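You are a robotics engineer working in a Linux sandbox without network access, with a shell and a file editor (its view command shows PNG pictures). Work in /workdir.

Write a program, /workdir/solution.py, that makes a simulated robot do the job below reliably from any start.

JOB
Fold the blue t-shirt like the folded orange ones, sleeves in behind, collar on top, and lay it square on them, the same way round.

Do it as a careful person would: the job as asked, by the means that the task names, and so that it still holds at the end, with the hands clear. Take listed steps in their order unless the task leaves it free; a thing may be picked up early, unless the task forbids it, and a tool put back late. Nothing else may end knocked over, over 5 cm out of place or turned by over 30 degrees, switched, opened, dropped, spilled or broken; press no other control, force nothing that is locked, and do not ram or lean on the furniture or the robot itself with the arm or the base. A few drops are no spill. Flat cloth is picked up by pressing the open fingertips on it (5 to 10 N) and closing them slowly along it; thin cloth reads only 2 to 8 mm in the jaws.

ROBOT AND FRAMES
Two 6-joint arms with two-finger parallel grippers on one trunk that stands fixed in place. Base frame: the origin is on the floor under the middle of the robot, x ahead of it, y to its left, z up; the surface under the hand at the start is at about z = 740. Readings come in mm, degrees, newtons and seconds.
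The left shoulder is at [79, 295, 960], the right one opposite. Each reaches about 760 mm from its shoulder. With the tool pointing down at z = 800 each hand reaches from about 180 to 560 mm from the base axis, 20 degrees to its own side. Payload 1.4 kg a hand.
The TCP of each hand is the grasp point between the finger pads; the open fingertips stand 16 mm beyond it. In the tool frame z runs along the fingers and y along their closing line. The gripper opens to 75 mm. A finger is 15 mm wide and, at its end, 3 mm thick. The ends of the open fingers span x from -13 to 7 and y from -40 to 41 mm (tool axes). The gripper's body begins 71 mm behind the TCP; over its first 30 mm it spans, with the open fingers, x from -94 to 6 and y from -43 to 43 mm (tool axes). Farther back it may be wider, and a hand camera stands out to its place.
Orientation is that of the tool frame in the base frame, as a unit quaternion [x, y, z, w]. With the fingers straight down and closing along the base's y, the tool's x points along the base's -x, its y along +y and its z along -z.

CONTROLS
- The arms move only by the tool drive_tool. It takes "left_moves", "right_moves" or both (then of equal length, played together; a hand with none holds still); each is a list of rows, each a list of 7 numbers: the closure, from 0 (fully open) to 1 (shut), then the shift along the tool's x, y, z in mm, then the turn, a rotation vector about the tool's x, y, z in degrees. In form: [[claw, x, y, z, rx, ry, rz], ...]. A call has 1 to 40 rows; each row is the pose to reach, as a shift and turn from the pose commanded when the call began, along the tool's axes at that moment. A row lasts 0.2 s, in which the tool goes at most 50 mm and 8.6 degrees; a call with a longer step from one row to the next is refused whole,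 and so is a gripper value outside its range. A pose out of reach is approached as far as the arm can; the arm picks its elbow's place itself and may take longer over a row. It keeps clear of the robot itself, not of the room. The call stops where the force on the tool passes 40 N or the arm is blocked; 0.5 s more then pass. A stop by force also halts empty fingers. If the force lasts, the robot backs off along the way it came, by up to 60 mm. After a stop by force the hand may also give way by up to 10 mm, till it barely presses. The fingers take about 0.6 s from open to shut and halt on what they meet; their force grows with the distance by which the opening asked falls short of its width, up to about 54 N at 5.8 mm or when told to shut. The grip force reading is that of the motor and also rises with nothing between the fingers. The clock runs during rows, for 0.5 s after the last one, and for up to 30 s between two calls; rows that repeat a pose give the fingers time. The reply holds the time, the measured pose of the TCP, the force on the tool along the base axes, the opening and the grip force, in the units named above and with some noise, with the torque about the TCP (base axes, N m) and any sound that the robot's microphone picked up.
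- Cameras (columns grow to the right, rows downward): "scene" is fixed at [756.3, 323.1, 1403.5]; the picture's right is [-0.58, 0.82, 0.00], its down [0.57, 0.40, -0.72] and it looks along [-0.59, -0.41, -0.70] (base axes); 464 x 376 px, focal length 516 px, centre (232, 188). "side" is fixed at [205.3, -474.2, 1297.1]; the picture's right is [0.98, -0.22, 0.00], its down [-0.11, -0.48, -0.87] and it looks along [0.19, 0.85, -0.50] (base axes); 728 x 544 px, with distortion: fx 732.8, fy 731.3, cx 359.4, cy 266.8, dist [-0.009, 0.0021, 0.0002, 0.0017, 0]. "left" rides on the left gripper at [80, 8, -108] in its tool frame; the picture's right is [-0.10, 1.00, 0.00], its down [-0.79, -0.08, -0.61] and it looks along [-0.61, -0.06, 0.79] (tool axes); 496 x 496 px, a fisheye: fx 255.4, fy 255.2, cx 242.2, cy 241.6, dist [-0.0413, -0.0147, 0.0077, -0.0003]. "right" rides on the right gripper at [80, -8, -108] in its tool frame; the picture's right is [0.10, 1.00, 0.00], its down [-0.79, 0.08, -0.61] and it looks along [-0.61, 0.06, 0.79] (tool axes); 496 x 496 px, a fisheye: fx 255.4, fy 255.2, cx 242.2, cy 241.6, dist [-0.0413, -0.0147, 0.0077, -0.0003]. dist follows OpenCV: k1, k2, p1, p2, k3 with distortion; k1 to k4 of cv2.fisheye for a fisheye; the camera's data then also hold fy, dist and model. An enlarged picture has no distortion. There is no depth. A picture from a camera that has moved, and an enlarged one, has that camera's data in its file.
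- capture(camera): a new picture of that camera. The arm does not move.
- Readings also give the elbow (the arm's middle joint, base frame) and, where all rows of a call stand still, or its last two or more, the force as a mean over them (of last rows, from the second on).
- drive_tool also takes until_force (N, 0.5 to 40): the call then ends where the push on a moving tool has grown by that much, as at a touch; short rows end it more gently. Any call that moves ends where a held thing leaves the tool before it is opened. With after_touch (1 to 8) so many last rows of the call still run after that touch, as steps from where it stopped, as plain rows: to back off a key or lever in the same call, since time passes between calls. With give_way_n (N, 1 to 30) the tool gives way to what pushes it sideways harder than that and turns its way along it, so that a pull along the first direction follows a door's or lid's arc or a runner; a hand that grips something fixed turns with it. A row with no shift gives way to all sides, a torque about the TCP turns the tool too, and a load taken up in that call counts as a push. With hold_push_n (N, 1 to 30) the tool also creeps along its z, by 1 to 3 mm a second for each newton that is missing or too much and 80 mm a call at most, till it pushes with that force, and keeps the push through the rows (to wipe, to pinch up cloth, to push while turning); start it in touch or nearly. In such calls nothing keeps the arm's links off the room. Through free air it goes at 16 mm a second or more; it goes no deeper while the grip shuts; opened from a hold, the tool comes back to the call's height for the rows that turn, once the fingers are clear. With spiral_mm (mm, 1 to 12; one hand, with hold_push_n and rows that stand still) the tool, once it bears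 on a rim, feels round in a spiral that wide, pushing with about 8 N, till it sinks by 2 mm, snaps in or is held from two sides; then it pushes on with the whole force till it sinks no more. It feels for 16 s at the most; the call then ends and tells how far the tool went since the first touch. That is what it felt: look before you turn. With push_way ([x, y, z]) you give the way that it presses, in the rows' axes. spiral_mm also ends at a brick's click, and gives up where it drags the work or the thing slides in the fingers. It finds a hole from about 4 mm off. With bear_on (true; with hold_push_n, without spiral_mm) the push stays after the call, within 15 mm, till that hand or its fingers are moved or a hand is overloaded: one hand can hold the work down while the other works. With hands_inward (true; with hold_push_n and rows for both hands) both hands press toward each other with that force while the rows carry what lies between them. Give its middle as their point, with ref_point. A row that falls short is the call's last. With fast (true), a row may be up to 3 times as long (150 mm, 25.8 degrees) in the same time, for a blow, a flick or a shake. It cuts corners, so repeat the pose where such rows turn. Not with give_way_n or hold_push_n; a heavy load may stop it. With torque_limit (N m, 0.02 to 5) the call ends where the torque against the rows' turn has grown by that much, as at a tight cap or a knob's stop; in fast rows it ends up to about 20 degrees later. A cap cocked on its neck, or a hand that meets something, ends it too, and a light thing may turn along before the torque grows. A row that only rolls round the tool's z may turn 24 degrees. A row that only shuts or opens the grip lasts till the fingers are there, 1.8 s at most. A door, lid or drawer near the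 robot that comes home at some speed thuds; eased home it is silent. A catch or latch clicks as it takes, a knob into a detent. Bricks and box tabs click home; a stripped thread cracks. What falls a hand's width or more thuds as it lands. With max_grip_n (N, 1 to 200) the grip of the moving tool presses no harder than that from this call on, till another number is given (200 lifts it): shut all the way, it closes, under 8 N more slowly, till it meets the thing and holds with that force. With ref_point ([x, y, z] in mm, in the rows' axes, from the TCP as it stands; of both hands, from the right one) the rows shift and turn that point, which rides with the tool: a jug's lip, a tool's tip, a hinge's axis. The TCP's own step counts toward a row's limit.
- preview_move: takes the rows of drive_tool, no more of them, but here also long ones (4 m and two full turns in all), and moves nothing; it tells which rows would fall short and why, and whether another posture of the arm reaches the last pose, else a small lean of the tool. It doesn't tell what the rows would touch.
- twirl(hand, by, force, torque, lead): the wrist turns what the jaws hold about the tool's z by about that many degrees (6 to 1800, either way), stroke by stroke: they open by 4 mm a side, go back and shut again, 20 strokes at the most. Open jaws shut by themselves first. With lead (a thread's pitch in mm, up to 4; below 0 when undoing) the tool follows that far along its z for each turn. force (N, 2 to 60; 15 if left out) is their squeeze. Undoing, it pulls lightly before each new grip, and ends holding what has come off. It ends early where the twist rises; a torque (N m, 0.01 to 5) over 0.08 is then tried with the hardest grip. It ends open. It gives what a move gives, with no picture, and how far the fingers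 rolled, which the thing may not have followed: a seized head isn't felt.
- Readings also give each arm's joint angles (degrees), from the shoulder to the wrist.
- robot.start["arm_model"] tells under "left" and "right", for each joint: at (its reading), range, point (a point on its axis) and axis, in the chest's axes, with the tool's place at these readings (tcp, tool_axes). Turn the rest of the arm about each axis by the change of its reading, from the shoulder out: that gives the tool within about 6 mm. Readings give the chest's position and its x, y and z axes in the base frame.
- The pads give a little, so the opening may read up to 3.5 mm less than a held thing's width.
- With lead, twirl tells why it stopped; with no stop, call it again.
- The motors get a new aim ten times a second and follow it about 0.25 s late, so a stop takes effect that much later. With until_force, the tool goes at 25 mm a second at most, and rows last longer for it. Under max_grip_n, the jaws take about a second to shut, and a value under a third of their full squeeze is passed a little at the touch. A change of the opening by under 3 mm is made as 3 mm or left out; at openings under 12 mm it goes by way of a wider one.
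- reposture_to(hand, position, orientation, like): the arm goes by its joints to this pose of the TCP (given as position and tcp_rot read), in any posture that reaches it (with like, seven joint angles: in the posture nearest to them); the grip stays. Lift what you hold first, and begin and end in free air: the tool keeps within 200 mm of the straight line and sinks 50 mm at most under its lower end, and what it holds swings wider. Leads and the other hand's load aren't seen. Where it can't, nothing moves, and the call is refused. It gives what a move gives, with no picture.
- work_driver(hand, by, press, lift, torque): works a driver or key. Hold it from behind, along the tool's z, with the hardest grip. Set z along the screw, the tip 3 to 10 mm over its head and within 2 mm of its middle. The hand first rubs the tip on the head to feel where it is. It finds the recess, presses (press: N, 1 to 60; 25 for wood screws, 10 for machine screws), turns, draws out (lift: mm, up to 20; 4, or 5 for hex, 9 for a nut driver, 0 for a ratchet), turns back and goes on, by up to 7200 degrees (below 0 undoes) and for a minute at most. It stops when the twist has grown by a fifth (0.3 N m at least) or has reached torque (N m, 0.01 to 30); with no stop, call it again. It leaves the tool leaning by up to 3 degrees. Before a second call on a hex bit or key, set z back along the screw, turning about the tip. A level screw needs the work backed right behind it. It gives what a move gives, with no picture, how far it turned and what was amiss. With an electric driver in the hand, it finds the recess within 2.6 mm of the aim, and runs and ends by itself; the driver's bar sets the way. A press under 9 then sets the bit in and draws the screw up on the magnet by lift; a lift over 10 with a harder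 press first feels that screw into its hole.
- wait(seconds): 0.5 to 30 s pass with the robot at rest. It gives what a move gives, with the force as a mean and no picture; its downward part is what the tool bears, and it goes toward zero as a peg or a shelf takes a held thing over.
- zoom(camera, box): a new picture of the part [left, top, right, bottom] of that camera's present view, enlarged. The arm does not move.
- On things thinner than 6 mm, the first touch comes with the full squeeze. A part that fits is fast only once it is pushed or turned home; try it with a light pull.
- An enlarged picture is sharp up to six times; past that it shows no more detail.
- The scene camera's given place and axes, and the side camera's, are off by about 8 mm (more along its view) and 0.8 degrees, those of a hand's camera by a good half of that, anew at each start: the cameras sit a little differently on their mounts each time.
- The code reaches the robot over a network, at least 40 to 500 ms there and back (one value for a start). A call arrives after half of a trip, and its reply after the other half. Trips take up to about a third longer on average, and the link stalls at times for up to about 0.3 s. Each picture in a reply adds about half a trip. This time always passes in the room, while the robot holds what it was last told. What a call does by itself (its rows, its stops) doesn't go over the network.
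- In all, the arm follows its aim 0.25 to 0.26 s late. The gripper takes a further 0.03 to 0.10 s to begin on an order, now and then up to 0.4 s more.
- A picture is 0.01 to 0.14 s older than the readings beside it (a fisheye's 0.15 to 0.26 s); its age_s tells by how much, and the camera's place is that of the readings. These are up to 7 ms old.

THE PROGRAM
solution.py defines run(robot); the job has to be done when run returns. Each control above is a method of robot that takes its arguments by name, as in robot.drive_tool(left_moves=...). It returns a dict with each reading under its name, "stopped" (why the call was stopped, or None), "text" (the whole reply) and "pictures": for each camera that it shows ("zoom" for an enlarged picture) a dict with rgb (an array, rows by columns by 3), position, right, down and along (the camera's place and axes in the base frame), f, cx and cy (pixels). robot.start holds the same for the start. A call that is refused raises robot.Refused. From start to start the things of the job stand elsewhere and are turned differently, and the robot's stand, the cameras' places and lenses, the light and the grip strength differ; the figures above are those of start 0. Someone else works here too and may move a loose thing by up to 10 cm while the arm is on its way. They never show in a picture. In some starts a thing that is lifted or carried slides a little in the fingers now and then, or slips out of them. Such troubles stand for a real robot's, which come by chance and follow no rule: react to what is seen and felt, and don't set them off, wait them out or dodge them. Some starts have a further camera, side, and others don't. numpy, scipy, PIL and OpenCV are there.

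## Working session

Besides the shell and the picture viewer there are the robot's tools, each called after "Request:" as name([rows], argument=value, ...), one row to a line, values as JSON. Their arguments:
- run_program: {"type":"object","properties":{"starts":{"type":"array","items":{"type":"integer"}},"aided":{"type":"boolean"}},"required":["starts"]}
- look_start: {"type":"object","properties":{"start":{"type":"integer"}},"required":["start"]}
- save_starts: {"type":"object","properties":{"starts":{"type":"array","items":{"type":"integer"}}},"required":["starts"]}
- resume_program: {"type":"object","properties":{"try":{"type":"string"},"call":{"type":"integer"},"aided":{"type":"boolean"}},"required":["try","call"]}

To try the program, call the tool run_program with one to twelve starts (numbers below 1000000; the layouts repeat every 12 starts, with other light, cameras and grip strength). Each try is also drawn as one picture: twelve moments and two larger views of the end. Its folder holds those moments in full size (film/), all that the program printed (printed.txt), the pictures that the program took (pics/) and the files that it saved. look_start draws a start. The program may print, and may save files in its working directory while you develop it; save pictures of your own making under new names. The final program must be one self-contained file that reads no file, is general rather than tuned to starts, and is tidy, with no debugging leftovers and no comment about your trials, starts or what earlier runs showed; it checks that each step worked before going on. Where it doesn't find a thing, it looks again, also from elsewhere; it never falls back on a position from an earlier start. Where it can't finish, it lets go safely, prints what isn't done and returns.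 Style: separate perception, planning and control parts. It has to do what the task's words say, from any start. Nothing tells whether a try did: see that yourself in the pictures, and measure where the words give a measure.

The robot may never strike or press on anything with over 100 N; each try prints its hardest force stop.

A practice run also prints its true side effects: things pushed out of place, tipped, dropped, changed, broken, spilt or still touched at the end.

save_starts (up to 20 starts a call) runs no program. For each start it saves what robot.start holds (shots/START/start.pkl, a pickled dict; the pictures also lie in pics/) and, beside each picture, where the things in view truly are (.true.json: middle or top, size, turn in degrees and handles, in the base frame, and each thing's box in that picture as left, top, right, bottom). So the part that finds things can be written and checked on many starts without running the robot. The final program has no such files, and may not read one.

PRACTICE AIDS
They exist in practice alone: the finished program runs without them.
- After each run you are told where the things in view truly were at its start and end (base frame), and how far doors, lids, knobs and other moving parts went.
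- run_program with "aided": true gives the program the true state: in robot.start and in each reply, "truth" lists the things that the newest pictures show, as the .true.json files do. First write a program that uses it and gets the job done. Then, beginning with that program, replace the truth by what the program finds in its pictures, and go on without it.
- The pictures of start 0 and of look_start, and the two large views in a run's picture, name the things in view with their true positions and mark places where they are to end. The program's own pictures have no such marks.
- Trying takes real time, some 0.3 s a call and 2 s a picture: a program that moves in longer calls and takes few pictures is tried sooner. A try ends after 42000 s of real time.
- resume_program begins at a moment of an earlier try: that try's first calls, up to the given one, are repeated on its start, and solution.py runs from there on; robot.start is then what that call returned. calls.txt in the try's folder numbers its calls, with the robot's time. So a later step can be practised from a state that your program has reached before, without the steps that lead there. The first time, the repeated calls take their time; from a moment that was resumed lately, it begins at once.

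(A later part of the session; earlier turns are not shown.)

```bash
cd /workdir; wc -l src/*.py dev/*.py; cat src/a_base.py src/d_plan.py src/e_control.py
```

```text
   163 src/a_base.py
   264 src/b_vision.py
    69 src/c_survey.py
    88 src/c_tshirt.py
    60 src/d_plan.py
   178 src/e_control.py
    16 dev/acc1.py
     3 dev/build.py
    62 dev/cal0.py
    40 dev/cal1.py
    51 dev/cal2.py
    18 dev/cal3.py
    14 dev/cal4.py
    35 dev/chk0.py
    51 dev/dbg.py
    23 dev/dry3.py
    17 dev/dry4.py
    18 dev/dry5.py
    16 dev/dry6.py
    56 dev/exp1.py
    81 dev/exp2.py
    82 dev/exp3.py
   129 dev/exp4.py
    47 dev/exp5.py
    52 dev/exp6.py
    29 dev/fake.py
    31 dev/feas1.py
    14 dev/fit1.py
    15 dev/fit2.py
    82 dev/lib0.py
    91 dev/lie_old.py
    13 dev/mkstates.py
    11 dev/mont.py
    62 dev/prim.py
    10 dev/rows.py
    19 dev/sheet.py
   822 dev/sol.py
    14 dev/states.py
  2846 total
"""Fold the blue t-shirt like the orange ones and lay it square on their pile."""
import itertools
from dataclasses import dataclass

import cv2
import numpy as np
from scipy import ndimage
from scipy.optimize import least_squares
from scipy.spatial import cKDTree
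from scipy.spatial.transform import Rotation

# Lengths are in mm and angles in degrees, in the base frame, unless said otherwise.
HANDS = ("left", "right")
SIDE = {"left": 1.0, "right": -1.0}
OTHER = {"left": "right", "right": "left"}
TABLE_Z = 740.0


class Failure(Exception):
    """A step of the job could not be done."""


# ======================================================================================
# Geometry and the arm's kinematics
# ======================================================================================

def unit(v):
    v = np.asarray(v, float)
    return v / np.maximum(np.linalg.norm(v, axis=-1, keepdims=True), 1e-9)


def norm(v):
    return np.linalg.norm(v, axis=-1)


def heading(angle):
    return np.array([np.cos(np.radians(angle)), np.sin(np.radians(angle))])


def bearing(v):
    return np.degrees(np.arctan2(v[1], v[0]))


def wrap(angle, period=360.0):
    return (angle + period / 2) % period - period / 2


def left_of(v):
    return np.stack([-v[..., 1], v[..., 0]], -1)


def at_height(xy, height):
    """The point that lies `height` above the table at xy."""
    return np.array([xy[0], xy[1], TABLE_Z + height])


def rot_x(angle):
    c, s = heading(angle)
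    return np.array([[1, 0, 0], [0, c, -s], [0, s, c]])


def rot_y(angle):
    c, s = heading(angle)
    return np.array([[c, 0, s], [0, 1, 0], [-s, 0, c]])


def rot_z(angle):
    c, s = heading(angle)
    return np.array([[c, -s, 0], [s, c, 0], [0, 0, 1]])


def rot_vector(vector):
    return cv2.Rodrigues(np.radians(np.asarray(vector, float)))[0]


def turn_between(first, second):
    """Rotation vector from one orientation to another, in the axes of the first."""
    return Rotation.from_matrix(first.T @ second).as_rotvec(degrees=True)


TOOL_DOWN = np.diag([-1.0, 1.0, -1.0])
UPPER_ARM, FOREARM, FOREARM_RISE, WRIST = 264.0, 245.0, 60.0, 74.0
WRIST_TO_TCP = np.array([44.0, 0.0, 166.3])
JOINT_LOW = np.array([-148.0, -88.0, 2.0, -88.0, 2.0, -118.0])
JOINT_HIGH = np.array([173.0, 118.0, 175.0, 88.0, 178.0, 118.0])
JOINT_STIFFNESS = np.array([80.0, 80.0, 80.0, 10.0, 10.0, 10.0])  # N m per radian
FINGERTIP = 16.0
OPENING = 75.0


def shoulder(hand):
    return np.array([60.0, 300.0 * SIDE[hand], 960.0])


def tool_axes(yaw, tilt=0.0, roll=0.0):
    """Fingers that lean by `tilt` from straight down toward `yaw`; unrolled, they close level."""
    return rot_z(yaw) @ rot_y(-tilt) @ rot_z(roll) @ TOOL_DOWN


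def arm_chain(hand, q):
    """Shoulder, elbow, forearm end, wrist and TCP, and the tool's axes, at joint angles q."""
    axes = rot_z(-SIDE[hand] * q[0])
    points = [shoulder(hand) + axes @ [20.0, 0.0, 0.0]]
    for angle, link in ((q[1], [0, 0, UPPER_ARM]), (q[2] - 90, [FOREARM, 0, FOREARM_RISE]),
                        (q[3] - 90, [0, 0, -WRIST])):
        axes = axes @ rot_y(angle)
        points.append(points[-1] + axes @ link)
    axes = axes @ rot_x(SIDE[hand] * (q[4] - 90)) @ rot_z(SIDE[hand] * q[5]) @ TOOL_DOWN
    return np.array(points + [points[-1] + axes @ WRIST_TO_TCP]), axes


def tool_pose(hand, q):
    points, axes = arm_chain(hand, q)
    return points[-1], axes


def joints_for(hand, position, axes):
    """Joint angles that give this tool pose, or None if the arm is too short."""
    wrist = position - axes @ WRIST_TO_TCP - shoulder(hand)
    azimuth = bearing(wrist)
    m = rot_z(-azimuth) @ axes @ TOOL_DOWN
    pitch = np.arctan2(m[0, 2], m[2, 2])
    out = np.hypot(wrist[0], wrist[1]) - 20.0 + WRIST * np.sin(pitch)
    up = wrist[2] + WRIST * np.cos(pitch)
    forearm = np.hypot(FOREARM, FOREARM_RISE)
    cosine = (out ** 2 + up ** 2 - UPPER_ARM ** 2 - forearm ** 2) / (2 * UPPER_ARM * forearm)
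    if abs(cosine) > 1:
        return None
    bend = np.arccos(cosine)
    lean = np.arctan2(out, up) - np.arctan2(forearm * np.sin(bend), UPPER_ARM + forearm * cosine)
    elbow = bend + np.arctan2(FOREARM_RISE, FOREARM)
    swing, roll = -np.arcsin(np.clip(m[1, 2], -1, 1)), np.arctan2(m[1, 0], m[1, 1])
    q = np.degrees([0.0, lean, elbow, pitch - lean - elbow, SIDE[hand] * swing, SIDE[hand] * roll])
    return wrap(q + [-SIDE[hand] * azimuth, 0, 0, 180, 90, 0])


def joint_margin(q):
    """How many degrees the posture keeps from the joints' ends and from a stretched elbow."""
    if q is None:
        return -90.0
    return min((q - JOINT_LOW).min(), (JOINT_HIGH - q).min(), q[2] - 24.0)


def bent_joints(hand, q, offsets):
    """Where the links stand when the motors read q: off by `offsets` and sagging a little."""
    points, _ = arm_chain(hand, q)
    out = (points - shoulder(hand))[:, :2] @ heading(-SIDE[hand] * q[0])
    wrist_load = out[3:].mean()
    sag = [0.0, 0.5e-3 * (out[1] + 2 * wrist_load - 3 * out[0]),
           0.7e-3 * (wrist_load - out[1]), 2.0e-3 * (wrist_load - out[2]), 0.0, 0.0]
    return q + offsets + sag


def yielding(hand, q, force):
    """By how much the soft joints must be overdriven to push with `force` (N) at the fingertips."""
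    points, axes = arm_chain(hand, q)
    tip = points[-1] + FINGERTIP * axes[:, 2]
    pitch_axis = rot_z(-SIDE[hand] * q[0])[:, 1]
    swing_axis = SIDE[hand] * np.cross(pitch_axis, unit(points[2] - points[3]))
    pivots = [shoulder(hand), points[0], points[1], points[2], points[3], points[3]]
    joint_axes = [[0, 0, -SIDE[hand]], pitch_axis, pitch_axis, pitch_axis, swing_axis, -SIDE[hand] * axes[:, 2]]
    torque = (np.cross(tip - pivots, force) * joint_axes).sum(1) / 1000.0
    return np.degrees(torque / JOINT_STIFFNESS)


# ======================================================================================
# Planning: where the arms can be
# ======================================================================================

SHELF_FRONT, SHELF_SIDE, SHELF_BOTTOM, SHELF_TOP = 140.0, 440.0, 850.0, 920.0
HAND_BALLS = np.array([[0, 0, 0, 25], [-5, 0, -45, 45], [-44, 0, -85, 62], [-44, 0, -135, 42],
                       [30, 0, -108, 15], [85, 0, -110, 22]], float)


def arm_balls(hand, q):
    """Centres and radii of balls that wrap the arm."""
    points, axes = arm_chain(hand, q)
    motor = points[3] + 50 * np.cross(rot_z(-SIDE[hand] * q[0])[:, 1], unit(points[2] - points[3]))
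    links = np.vstack([np.linspace(points[1], points[2], 5), points[3], motor])
    return (np.vstack([links, points[4] + HAND_BALLS[:, :3] @ axes.T]),
            np.r_[np.full(len(links), 45.0), HAND_BALLS[:, 3]])


def shelf_gap(hand, q):
    centres, radii = arm_balls(hand, q)
    over = np.stack([centres[:, 0] - SHELF_FRONT, abs(centres[:, 1]) - SHELF_SIDE,
                     np.maximum(centres[:, 2] - SHELF_TOP, SHELF_BOTTOM - centres[:, 2])], 1)
    return (norm(np.maximum(over, 0)) - radii).min()


def arms_gap(postures):
    (left, left_radii), (right, right_radii) = (arm_balls(hand, postures[hand]) for hand in HANDS)
    return (norm(left[:, None] - right) - left_radii[:, None] - right_radii).min()


@dataclass
class Pinch:
    """How a hand stands to pinch the cloth at `place`."""
    hand: str
    place: np.ndarray
    yaw: float
    tilt: float
    joints: np.ndarray

    @property
    def axes(self):
        return tool_axes(self.yaw, self.tilt)

    def tcp(self, height):
        return at_height(self.place, height) - FINGERTIP * self.axes[:, 2]


def pinches_at(hand, place, closing):
    """The ways for this hand to stand at `place` with its jaws closing along the angle `closing`."""
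    found = []
    for yaw in (closing - 90, closing + 90):
        for tilt in range(0, 46, 5):
            pinch = Pinch(hand, place, wrap(yaw), tilt, None)
            pinch.joints = joints_for(hand, pinch.tcp(0), pinch.axes)
            if joint_margin(pinch.joints) >= 6 and shelf_gap(hand, pinch.joints) > 5:
                found.append(pinch)
                break
    return found


# ======================================================================================
# Control: paths, moves and pictures
# ======================================================================================

ROW_SHIFT, ROW_TURN, MAX_ROWS = 47.0, 8.0, 40


def leaned(hand, position, axes, lean):
    """The tool's axes, tipped by `lean` away from the shoulder."""
    azimuth = bearing(position - shoulder(hand))
    axes = rot_z(azimuth) @ rot_y(-lean) @ rot_z(-azimuth) @ axes
    for _ in range(3):
        joints = joints_for(hand, position, axes)
        if joints is None or abs(joints[5]) <= 111.0:
            break
        axes = axes @ rot_z(SIDE[hand] * (joints[5] - np.clip(joints[5], -110.0, 110.0)))
    return axes


def needed_lean(hand, position, axes, margin=5.0):
    """The least lean with which the arm gets there, or None."""
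    for lean in np.arange(0.0, 135.0, 2.0):
        if joint_margin(joints_for(hand, position, leaned(hand, position, axes, lean))) >= margin:
            return lean
    return None


def within_reach(hand, position, axes):
    lean = needed_lean(hand, position, axes)
    if lean is None:
        raise Failure(f"the {hand} hand cannot reach {np.round(position)}")
    return position, leaned(hand, position, axes, lean)


def blend(first, second, share):
    """The pose part of the way between two (position, axes) poses."""
    return (first[0] + share * (second[0] - first[0]),
            first[1] @ rot_vector(share * turn_between(first[1], second[1])))


def in_rows(tracks, pace):
    """Thins out finely spaced poses to rows that keep to the drive's limits, times `pace`."""
    steps = np.max([[max(norm(b[0] - a[0]) / (ROW_SHIFT * pace),
                         norm(turn_between(a[1], b[1])) / (ROW_TURN * max(pace, 1.0)))
                     for a, b in zip(track, track[1:])] for track in tracks.values()], axis=0)
    clock = np.r_[0.0, np.cumsum(steps + 1e-9)]
    places = np.interp(np.linspace(0, clock[-1], int(clock[-1]) + 2)[1:], clock, np.arange(len(clock)))
    before = np.minimum(places.astype(int), len(steps) - 1)
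    return {hand: [blend(track[i], track[i + 1], place - i) for i, place in zip(before, places)]
            for hand, track in tracks.items()}


class Arms:
    """Moves both hands to true poses; moves are queued, and played together by `go`."""

    def __init__(self, robot, calibration):
        self.robot, self.calibration = robot, calibration
        self.reply = robot.start
        self.aim = {hand: self.read_pose(hand) for hand in HANDS}
        self.closure = {hand: 0.0 for hand in HANDS}
        self.push = {hand: 0.0 for hand in HANDS}
        self.rows = {hand: [] for hand in HANDS}
        self.goal, self.wish = {}, {}
        self.take_bearings()

    # ---- readings

    def read_pose(self, hand):
        return (np.array(self.reply[hand + "_position"], float),
                Rotation.from_quat(self.reply[hand + "_tcp_rot"]).as_matrix())

    def read_joints(self, hand):
        return np.delete(np.array(self.reply[hand + "_joint angles"], float), 2)

    def pose(self, hand):
        return self.calibration.true_pose(hand, self.read_joints(hand))

    def opening(self, hand):
        return self.reply[hand + "_grip_width"]

    def planned(self, hand):
        """The true pose at which the queued moves end."""
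        if self.rows[hand]:
            return self.rows[hand][-1][:2]
        return self.goal[hand]

    def take_bearings(self):
        """Go on from where the hands truly are."""
        self.goal = {hand: self.pose(hand) for hand in HANDS}
        self.wish = {hand: self.goal[hand][1] for hand in HANDS}

    def picture(self, hand, box=None):
        if box is None:
            data = self.robot.capture(camera=hand)["pictures"][hand]
        else:
            data = self.robot.zoom(camera=hand, box=[int(v) for v in box])["pictures"]["zoom"]
        return self.calibration.locate(Picture(hand, data, self.read_joints(hand)))

    # ---- queueing

    def _queue(self, poses):
        count = max(len(track) for track in poses.values())
        for hand in HANDS:
            track = poses.get(hand) or [self.planned(hand)] * count
            self.rows[hand] += [(*pose, self.closure[hand], self.push[hand]) for pose in track]

    def move(self, places, axes=None, pace=1.0):
        """Straight to `places`, turning to `axes`; a tool leans outward where its reach needs it."""
        goals = {hand: (np.asarray(place, float), (axes or {}).get(hand, self.wish[hand]))
                 for hand, place in places.items()}
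        starts = {hand: (self.planned(hand)[0], self.wish[hand]) for hand in goals}
        count = int(max(max(norm(goals[h][0] - starts[h][0]) / 30, norm(turn_between(starts[h][1], goals[h][1])) / 8)
                        for h in goals)) + 1
        tracks = {}
        for hand, goal in goals.items():
            track = [self.planned(hand)]
            for share in np.arange(1, count + 1) / count:
                track.append(within_reach(hand, *blend(starts[hand], goal, share)))
            tracks[hand] = track
        self._queue(in_rows(tracks, pace))
        self.wish.update({hand: goal[1] for hand, goal in goals.items()})

    def step(self, places):
        """One row to places close by."""
        self._queue({hand: [within_reach(hand, place, self.wish[hand])] for hand, place in places.items()})

    def shift(self, hands, by, pace=1.0):
        self.move({hand: self.planned(hand)[0] + by for hand in hands}, pace=pace)

    def swing(self, postures, pace=1.0):
        """To these joint angles, all joints turning evenly."""
        tracks = {}
        for hand, goal in postures.items():
            start = joints_for(hand, *self.planned(hand))
            tracks[hand] = [tool_pose(hand, q) for q in np.linspace(start, goal, 25)]
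            self.wish[hand] = tracks[hand][-1][1]
        self._queue(in_rows(tracks, pace))

    def pause(self, rows):
        self._queue({hand: [self.planned(hand)] * rows for hand in HANDS})

    def set_opening(self, hands, width):
        """The jaws go to this width during the moves that are queued next."""
        for hand in hands:
            self.closure[hand] = float(np.clip(1 - width / OPENING, 0, 1))

    # ---- playing

    def _command(self, hand, position, axes, push):
        joints = joints_for(hand, position, axes)
        if joints is None:
            raise Failure(f"the {hand} hand cannot reach {np.round(position)}")
        return tool_pose(hand, self.calibration.readings_for(hand, joints) + yielding(hand, joints, [0, 0, -push]))

    def go(self, **options):
        """Plays the queued moves; returns why they were stopped, or None."""
        rows, self.rows = self.rows, {hand: [] for hand in HANDS}
        for first in range(0, len(rows["left"]), MAX_ROWS):
            moves, aims, long_rows = {}, {}, False
            for hand in HANDS:
                origin, frame = aims[hand] = self.aim[hand]
                moves[hand + "_moves"] = []
                for position, axes, closure, push in rows[hand][first:first + MAX_ROWS]:
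                    position, axes = self._command(hand, position, axes, push)
                    long_rows |= norm(position - aims[hand][0]) > 49.5 or norm(turn_between(aims[hand][1], axes)) > 8.5
                    aims[hand] = position, axes
                    moves[hand + "_moves"].append([closure, *map(float, frame.T @ (position - origin)),
                                                   *map(float, turn_between(frame, axes))])
            self.reply = self.robot.drive_tool(**moves, **options, **({"fast": True} if long_rows else {}))
            self.aim.update(aims)
            if self.reply["stopped"]:
                self.aim = {hand: self.read_pose(hand) for hand in HANDS}
                self.take_bearings()
                return self.reply["stopped"]
            self.goal = {hand: rows[hand][first:first + MAX_ROWS][-1][:2] for hand in HANDS}
        return None
```

```bash
cd /workdir; cat src/b_vision.py src/c_survey.py src/c_tshirt.py
```

```text
# ======================================================================================
# Perception: cameras, colours and the calibration of the arms on the table's edges
# ======================================================================================

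class Picture:
    """A picture of a hand's camera with its lens and the joint readings at which it was taken."""

    def __init__(self, hand, data, joints):
        self.hand, self.joints = hand, joints
        self.rgb = np.asarray(data["rgb"])
        self.centre = np.array([data["cx"], data["cy"]])
        self.focal = np.array([data["f"], data.get("fy", data["f"])])
        self.fisheye = np.asarray(data["dist"]) if data.get("model") == "fisheye" else None
        self.position = self.axes = None
        self.colour = cv2.GaussianBlur(self.rgb.astype(np.float32), (0, 0), 0.8) + 2.0
        logs = np.log(self.colour)
        self.red_green = logs[..., 0] - logs[..., 1]
        self.green_blue = logs[..., 1] - logs[..., 2]
        self.brightness = self.colour.mean(2)

    def _stretch(self, angle):
        return 1 + sum(k * angle ** (2 * i + 2) for i, k in enumerate(self.fisheye))

    def camera_rays(self, pixels):
        xy = (np.asarray(pixels, float) + 0.5 - self.centre) / self.focal
        if self.fisheye is None:
            return unit(np.concatenate([xy, np.ones_like(xy[..., :1])], -1))
        radius = angle = norm(xy)[..., None]
        for _ in range(6):
            angle = radius / self._stretch(angle)
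        return np.concatenate([unit(xy) * np.sin(angle), np.cos(angle)], -1)

    def rays(self, pixels):
        return self.camera_rays(pixels) @ self.axes.T

    def project(self, points):
        """Pixels of these points; far outside the picture for points behind the lens."""
        local = (np.asarray(points, float) - self.position) @ self.axes
        angle = np.minimum(np.arctan2(norm(local[..., :2]), local[..., 2]), 1.4)[..., None]
        radius = np.tan(angle) if self.fisheye is None else angle * self._stretch(angle)
        return unit(local[..., :2]) * radius * self.focal + self.centre - 0.5

    def on_plane(self, pixels, z):
        rays = self.rays(pixels)
        reach = (z - self.position[2]) / np.minimum(rays[..., 2:], -1e-3)
        return (self.position + rays * reach)[..., :2]

    def blue(self):
        return (self.red_green + self.green_blue < -0.42) & (self.red_green < -0.2)

    def orange(self):
        return (self.red_green > 0.55) & (self.brightness > 35)

    def yellow(self):
        return (self.green_blue > 0.75) & (self.red_green > -0.05) & (self.red_green < 0.45)

    def to_blurred_edge(self, mask):
        """The mask, widened to where its colour has half faded into that around it."""
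        inside, around = shrink(mask, 3), grow(mask, 9) & ~grow(mask, 5)
        if not inside.any() or not around.any():
            return mask
        tint = self.colour[..., 2] - self.colour[..., 0]
        own, other = np.median(tint[inside]), np.median(tint[around])
        return mask | (grow(mask, 4) & (abs(tint - own) < abs(tint - other)))

    def print_on(self, cloth):
        """The yellow and green print, where it borders on this cloth."""
        green = (self.red_green < -0.2) & (self.green_blue > 0.05) & (self.brightness > 35)
        labels, _ = ndimage.label(grow(shrink(self.yellow() | green, 1), 3))
        return np.isin(labels, labels[(labels > 0) & grow(shrink(cloth, 2), 4)])

    def robot(self):
        grey = (abs(self.red_green) < 0.16) & (abs(self.green_blue) < 0.14)
        return (grey & (self.brightness < 105)) | (self.brightness < 16)

    def table(self):
        """The largest smooth patch of the table's colour."""
        beige = ((self.green_blue > 0.13) & (self.green_blue < 0.5) & (self.red_green > -0.08)
                 & (self.red_green < 0.22) & (self.brightness > 85))
        core = largest_patch(shrink(beige, 4))
        if core.sum() < 1500:
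            return np.zeros_like(core)
        logs = np.log(self.colour)
        slope = np.sqrt((cv2.Sobel(logs, -1, 1, 0) ** 2 + cv2.Sobel(logs, -1, 0, 1) ** 2).sum(2)) / 8
        alike = ((abs(self.red_green - np.median(self.red_green[core])) < 0.07)
                 & (abs(self.green_blue - np.median(self.green_blue[core])) < 0.11)
                 & (self.brightness > 0.6 * np.median(self.brightness[core])) & (slope < 0.035))
        return largest_patch(grow(shrink(alike, 2), 2))


def disc(radius):
    return cv2.getStructuringElement(cv2.MORPH_ELLIPSE, (2 * radius + 1, 2 * radius + 1))


def grow(mask, radius):
    return cv2.dilate(mask.astype(np.uint8), disc(radius)) > 0


def shrink(mask, radius):
    return cv2.erode(mask.astype(np.uint8), disc(radius)) > 0


def largest_patch(mask):
    count, labels, stats, _ = cv2.connectedComponentsWithStats(mask.astype(np.uint8), connectivity=4)
    if count < 2:
        return np.zeros(mask.shape, bool)
    return labels == 1 + np.argmax(stats[1:, cv2.CC_STAT_AREA])


def outer_contour(mask):
    """The longest outer contour of a mask as (column, row) pairs; empty if there is none."""
    contours, _ = cv2.findContours(mask.astype(np.uint8), cv2.RETR_EXTERNAL, cv2.CHAIN_APPROX_NONE)
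    return max(contours, key=len)[:, 0].astype(float) if contours else np.zeros((0, 2))


def sample(image, pixels):
    """Values of an image at fractional (column, row) pixels, given as a two-dimensional array."""
    return cv2.remap(image.astype(np.float32), pixels.astype(np.float32), None, cv2.INTER_LINEAR)


def table_edge_rays(picture):
    """Rays, in the camera's axes, to the places where the table top meets the room."""
    outline = outer_contour(picture.table())
    if len(outline) < 50:
        return np.zeros((0, 3))
    outline = ndimage.gaussian_filter1d(outline, 3, axis=0, mode="wrap")
    outward = left_of(unit(np.roll(outline, -3, 0) - np.roll(outline, 3, 0)))[::5]
    steps = np.arange(-4, 8.01, 0.25)
    probes = outline[::5, None] + outward[:, None] * steps[:, None]
    profile = sample(picture.colour, probes)
    change = norm(profile[:, 4:] - profile[:, :-4])
    best = change.argmax(1)
    edge = probes[np.arange(len(best)), best + 2]
    in_front = grow(shrink(picture.robot(), 1), 7) | grow(shrink(picture.blue() | picture.orange(), 2), 14)
    size = np.array(picture.rgb.shape[1::-1])
    good = ((change.max(1) > 5) & (best > 2) & (best < 40) & (sample(in_front, edge[None])[0] == 0)
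            & (edge.min(1) > 6) & ((size - edge).min(1) > 7))
    return picture.camera_rays(edge[good])


@dataclass
class Rectangle:
    """A level rectangle: `length` runs along `angle`, `width` across it."""
    centre: np.ndarray
    angle: float
    length: float
    width: float

    @property
    def along(self):
        return heading(self.angle)

    def point(self, along, across):
        return self.centre + along * self.along + across * left_of(self.along)

    def local(self, points):
        return (np.asarray(points)[..., :2] - self.centre) @ np.stack([self.along, left_of(self.along)], 1)

    def corners(self):
        return np.array([self.point(i * self.length / 2, j * self.width / 2)
                         for i, j in ((-1, -1), (1, -1), (1, 1), (-1, 1))])

    def outside(self, points):
        """How far points lie outside the rectangle; negative inside."""
        over = abs(self.local(points)) - [self.length / 2, self.width / 2]
        return norm(np.maximum(over, 0)) + np.minimum(over.max(-1), 0)

    @classmethod
    def around(cls, points):
        centre, (length, width), angle = cv2.minAreaRect(np.asarray(points, np.float32))
        return cls(np.array(centre, float), angle, length, width)


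class Calibration:
    """Each arm's joint offsets and camera seat, fitted so that all pictures agree on the table."""

    SPREAD = np.array([1.0, 0.5, 0.5, 2.5, 2.5, 2.5, 2.5, 2.5, 2.5, 0.35, 0.35, 0.35])

    def __init__(self, start):
        self.errors = {hand: np.zeros(12) for hand in HANDS}
        self.table = None
        self.sightings = []
        self.mounts = {}
        for hand in HANDS:
            data = start["pictures"][hand]
            axes = Rotation.from_quat(start[hand + "_tcp_rot"]).as_matrix()
            lens = Rotation.from_matrix(np.stack([data["right"], data["down"], data["along"]], 1))
            self.mounts[hand] = (axes.T @ (data["position"] - np.array(start[hand + "_position"])),
                                 axes.T @ lens.as_matrix())

    def true_pose(self, hand, readings):
        return tool_pose(hand, bent_joints(hand, readings, self.errors[hand][:6]))

    def readings_for(self, hand, joints):
        """The motor readings at which the links truly stand at these joint angles."""
        return 2 * joints - bent_joints(hand, joints, self.errors[hand][:6])

    def camera_pose(self, hand, readings, errors=None):
        errors = self.errors[hand] if errors is None else errors
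        position, axes = tool_pose(hand, bent_joints(hand, readings, errors[:6]))
        seat, lens = self.mounts[hand]
        return position + axes @ (seat + errors[6:9]), axes @ lens @ rot_vector(errors[9:])

    def locate(self, picture):
        picture.position, picture.axes = self.camera_pose(picture.hand, picture.joints)
        return picture

    def fit(self, pictures):
        """Fit anew with these pictures added; returns the share of edge points that agree."""
        self.sightings += [(p.hand, p.joints, table_edge_rays(p)) for p in pictures]
        table = self.table or self._rough_table(pictures)
        spread = np.tile(self.SPREAD, 2)
        x = np.r_[table.centre, table.angle, table.length, table.width, *self.errors.values()]
        for tolerance in (1.0,) if self.table else (20.0, 6.0, 2.0, 1.0):
            def residuals(x):
                miss = self._misses(x) / tolerance
                return np.r_[0.4 * np.sign(miss) * np.sqrt(np.log1p(miss ** 2)), x[5:] / spread]
            x = least_squares(residuals, x, x_scale=np.r_[10, 10, 1, 10, 10, spread], max_nfev=10).x
        self.table = Rectangle(x[:2], *x[2:5])
        self.errors = {"left": x[5:17], "right": x[17:]}
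        return np.mean(abs(self._misses(x)) < 2.0)

    def _rough_table(self, pictures):
        grid = Grid((-900, -1400), (1500, 1400), 10.0)
        votes = sum(grid.warp(self.locate(p), p.table(), TABLE_Z) for p in pictures)
        outline = outer_contour(largest_patch(shrink(votes > 1.5, 2)))
        if len(outline) < 50:
            raise Failure("the table was not found")
        return Rectangle.around(grid.to_world(outline))

    def _misses(self, x):
        """By how many pixels each edge point misses the table's outline under the guess x."""
        corners = np.c_[Rectangle(x[:2], *x[2:5]).corners(), np.full(4, TABLE_Z)]
        misses = []
        for hand, joints, rays in self.sightings:
            position, axes = self.camera_pose(hand, joints, x[5:17] if hand == "left" else x[17:])
            towards = corners - position
            normals = unit(np.cross(np.roll(towards, -1, 0), towards))
            misses.append(255.0 * (rays @ (normals @ axes).T).min(1))
        return np.concatenate(misses)


class Grid:
    """A map of the table from above: columns run along x, rows along y."""

    def __init__(self, low, high, cell):
        self.low, self.cell = np.array(low, float), cell
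        columns, rows = np.ceil((np.array(high) - self.low) / cell).astype(int)
        self.shape = (rows, columns)
        self.points = self.to_world(np.stack(np.meshgrid(np.arange(columns), np.arange(rows)), -1))

    def to_world(self, cells):
        return self.low + self.cell * np.asarray(cells, float)

    def to_cells(self, points):
        return (np.asarray(points, float) - self.low) / self.cell

    def pixels(self, picture, z):
        return picture.project(np.dstack([self.points, np.full(self.shape, z)]))

    def warp(self, picture, image, z):
        return sample(image, self.pixels(picture, z))


# ======================================================================================
# Perception: the shirt and the pile, seen from above
# ======================================================================================

CELL = 2.5
CLOTH_Z = TABLE_Z + 5.0


def resample(loop, step):
    """Points at even steps along a closed outline."""
    loop = np.vstack([loop, loop[:1]])
    length = np.r_[0.0, np.cumsum(norm(np.diff(loop, axis=0)))]
    places = np.linspace(0, length[-1], max(int(length[-1] / step), 8), endpoint=False)
    return np.stack([np.interp(places, length, loop[:, k]) for k in range(2)], 1)


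def polygon_area(loop):
    return 0.5 * (left_of(loop) * np.roll(loop, -1, 0)).sum()


@dataclass
class Corner:
    """A place where the cloth's outline juts out."""
    tip: np.ndarray
    inward: np.ndarray
    sharpness: float


class Survey:
    """What several pictures together show of the blue shirt lying on the table."""

    def __init__(self, pictures, table):
        self.pictures = pictures
        corners = table.corners()
        self.grid = grid = Grid(np.maximum(corners.min(0) - 60, [-100, -1000]),
                                np.minimum(corners.max(0) + 60, [1100, 1000]), CELL)
        blue, bare, yellow = np.zeros((3, *grid.shape))
        for picture in pictures:
            pixels = grid.pixels(picture, CLOTH_Z)
            cloth = picture.blue()
            printed = picture.print_on(cloth)
            cloth = shrink(grow(picture.to_blurred_edge(cloth) | shrink(printed, 1), 2), 2)
            hidden = grow(shrink(picture.robot() & ~cloth, 2), 4)
            blue += sample(cloth, pixels) > 0.5
            bare += sample(~cloth & ~hidden, pixels) > 0.5
            yellow += sample(printed, pixels) > 0.5
        mask = (blue > 0) & (bare == 0) & (table.outside(grid.points) < 50)
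        self.mask = ndimage.binary_fill_holes(largest_patch(grow(shrink(mask, 1), 1)))
        self.print = self.mask & (yellow > 0)
        self.unseen = blue + bare == 0
        self.area = self.mask.sum() * CELL ** 2
        self.found = self.area > 8000
        if self.found:
            outline = grid.to_world(outer_contour(self.mask))
            outline = resample(ndimage.gaussian_filter1d(outline, 1.0, axis=0, mode="wrap"), 4.0)
            self.outline = outline if polygon_area(outline) > 0 else outline[::-1]
            self.centre = grid.points[self.mask].mean(0)
            self.shape = Shape(grid, self.mask)
        self.print_area = self.print.sum() * CELL ** 2
        self.print_centre = grid.points[self.print].mean(0) if self.print_area else None

    def corners(self, span=10):
        ahead = unit(np.roll(self.outline, -span, 0) - self.outline)
        behind = unit(self.outline - np.roll(self.outline, span, 0))
        turn = np.degrees(np.arctan2((left_of(behind) * ahead).sum(1), (behind * ahead).sum(1)))
        peaks = (turn > 30) & (turn == ndimage.maximum_filter1d(turn, 2 * span - 3, mode="wrap"))
        return [Corner(self.outline[i], unit(ahead[i] - behind[i]), turn[i]) for i in np.nonzero(peaks)[0]]


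# The shirt spread out, in its own axes: u runs across it, v from the hem to the collar.
HEM_CORNER, ARMPIT, CUFF, SLEEVE_TIP = (171.0, 0.0), (171.0, 278.0), (207.0, 288.0), (257.0, 363.0)
SHOULDER, COLLAR_SIDE, NAPE, PRINT = (163.0, 424.0), (52.0, 467.0), (30.0, 455.0), (0.0, 305.0)
HALF_SHIRT = np.array([HEM_CORNER, ARMPIT, CUFF, SLEEVE_TIP, SHOULDER, COLLAR_SIDE, NAPE])
SHIRT = np.vstack([HALF_SHIRT, HALF_SHIRT[::-1] * [-1, 1]])
SHIRT_MIDDLE = np.array([0.0, 240.0])


def filled(grid, *polygons):
    image = np.zeros(grid.shape, np.uint8)
    for polygon in polygons:
        cv2.fillPoly(image, [np.round(grid.to_cells(polygon) * 16).astype(np.int32)], 1, shift=4)
    return image > 0


class Shape:
    """A patch on a grid that tells how far any point lies outside it; negative inside."""

    def __init__(self, grid, mask):
        self.grid = grid
        self.distance = grid.cell * np.where(mask, 0.5 - ndimage.distance_transform_edt(mask),
                                             ndimage.distance_transform_edt(~mask) - 0.5)

    def outside(self, points):
        cells = self.grid.to_cells(np.reshape(points, (-1, 2)))
        found = ndimage.map_coordinates(self.distance, cells.T[::-1], order=1, mode="nearest")
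        return found.reshape(np.shape(points)[:-1])


@dataclass
class Spread:
    """The shirt lying flat, its middle at `origin` and its collar toward `angle`."""
    origin: np.ndarray
    angle: float
    score: float = 0.0

    @property
    def up(self):
        return heading(self.angle)

    @property
    def across(self):
        return -left_of(self.up)

    def on_table(self, own):
        return self.origin + (np.asarray(own, float) - SHIRT_MIDDLE) @ np.array([self.across, self.up])

    def own(self, points):
        return SHIRT_MIDDLE + (points - self.origin) @ np.array([self.across, self.up]).T


SHIRT_GRID = Grid((-600, -400), (600, 900), CELL)


def fit_spread(survey):
    """The flat shirt that covers the cloth and shares the most of its outline."""
    shirt = Shape(SHIRT_GRID, filled(SHIRT_GRID, SHIRT))
    rim, outline = resample(SHIRT, 10.0), survey.outline[::3]
    field, stamp = Grid(survey.centre - 560, survey.centre + 560, 8.0), Grid((-340, -340), (348, 348), 8.0)
    distance = survey.shape.outside(field.points)
    near, edge = np.exp(-(distance / 12) ** 2).astype(np.float32), (abs(distance) < 4).astype(np.float32)
    guesses = []
    for angle in range(0, 360, 5):
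        beyond = shirt.outside(Spread(np.zeros(2), angle).own(stamp.points))
        gain = cv2.matchTemplate(near, (abs(beyond) < 4).astype(np.float32), cv2.TM_CCORR)
        loss = cv2.matchTemplate(edge, np.clip(beyond / 20 - 0.5, 0, 1.5).astype(np.float32), cv2.TM_CCORR)
        _, score, _, cell = cv2.minMaxLoc(gain - loss)
        guesses.append(Spread(field.to_world(cell) + 340, angle, score))
    scores = np.array([guess.score for guess in guesses])
    peaks = [g for g, top in zip(guesses, ndimage.maximum_filter1d(scores, 5, mode="wrap")) if g.score == top]

    def misses(x):
        spread = Spread(x[:2], x[2])
        return survey.shape.outside(spread.on_table(rim)), np.maximum(shirt.outside(spread.own(outline)), 0)

    fits = []
    for guess in sorted(peaks, key=lambda guess: -guess.score)[:6]:
        x = least_squares(lambda x: np.concatenate(misses(x)), np.r_[guess.origin, guess.angle], loss="arctan",
                          f_scale=9.0, x_scale=[4, 4, 1], max_nfev=20).x
        off_rim, uncovered = misses(x)
        spread = Spread(x[:2], x[2], 10.0 * np.exp(-(off_rim / 8) ** 2).sum()
                        - 12.0 * np.clip(uncovered / 20 - 0.5, 0, 1.5).sum())
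        if survey.print_area > 2000:
            spread.score -= 6.0 * np.clip(norm(spread.on_table(PRINT) - survey.print_centre) - 25, 0, 80)
        fits.append(spread)
    return sorted(fits, key=lambda spread: -spread.score)
```

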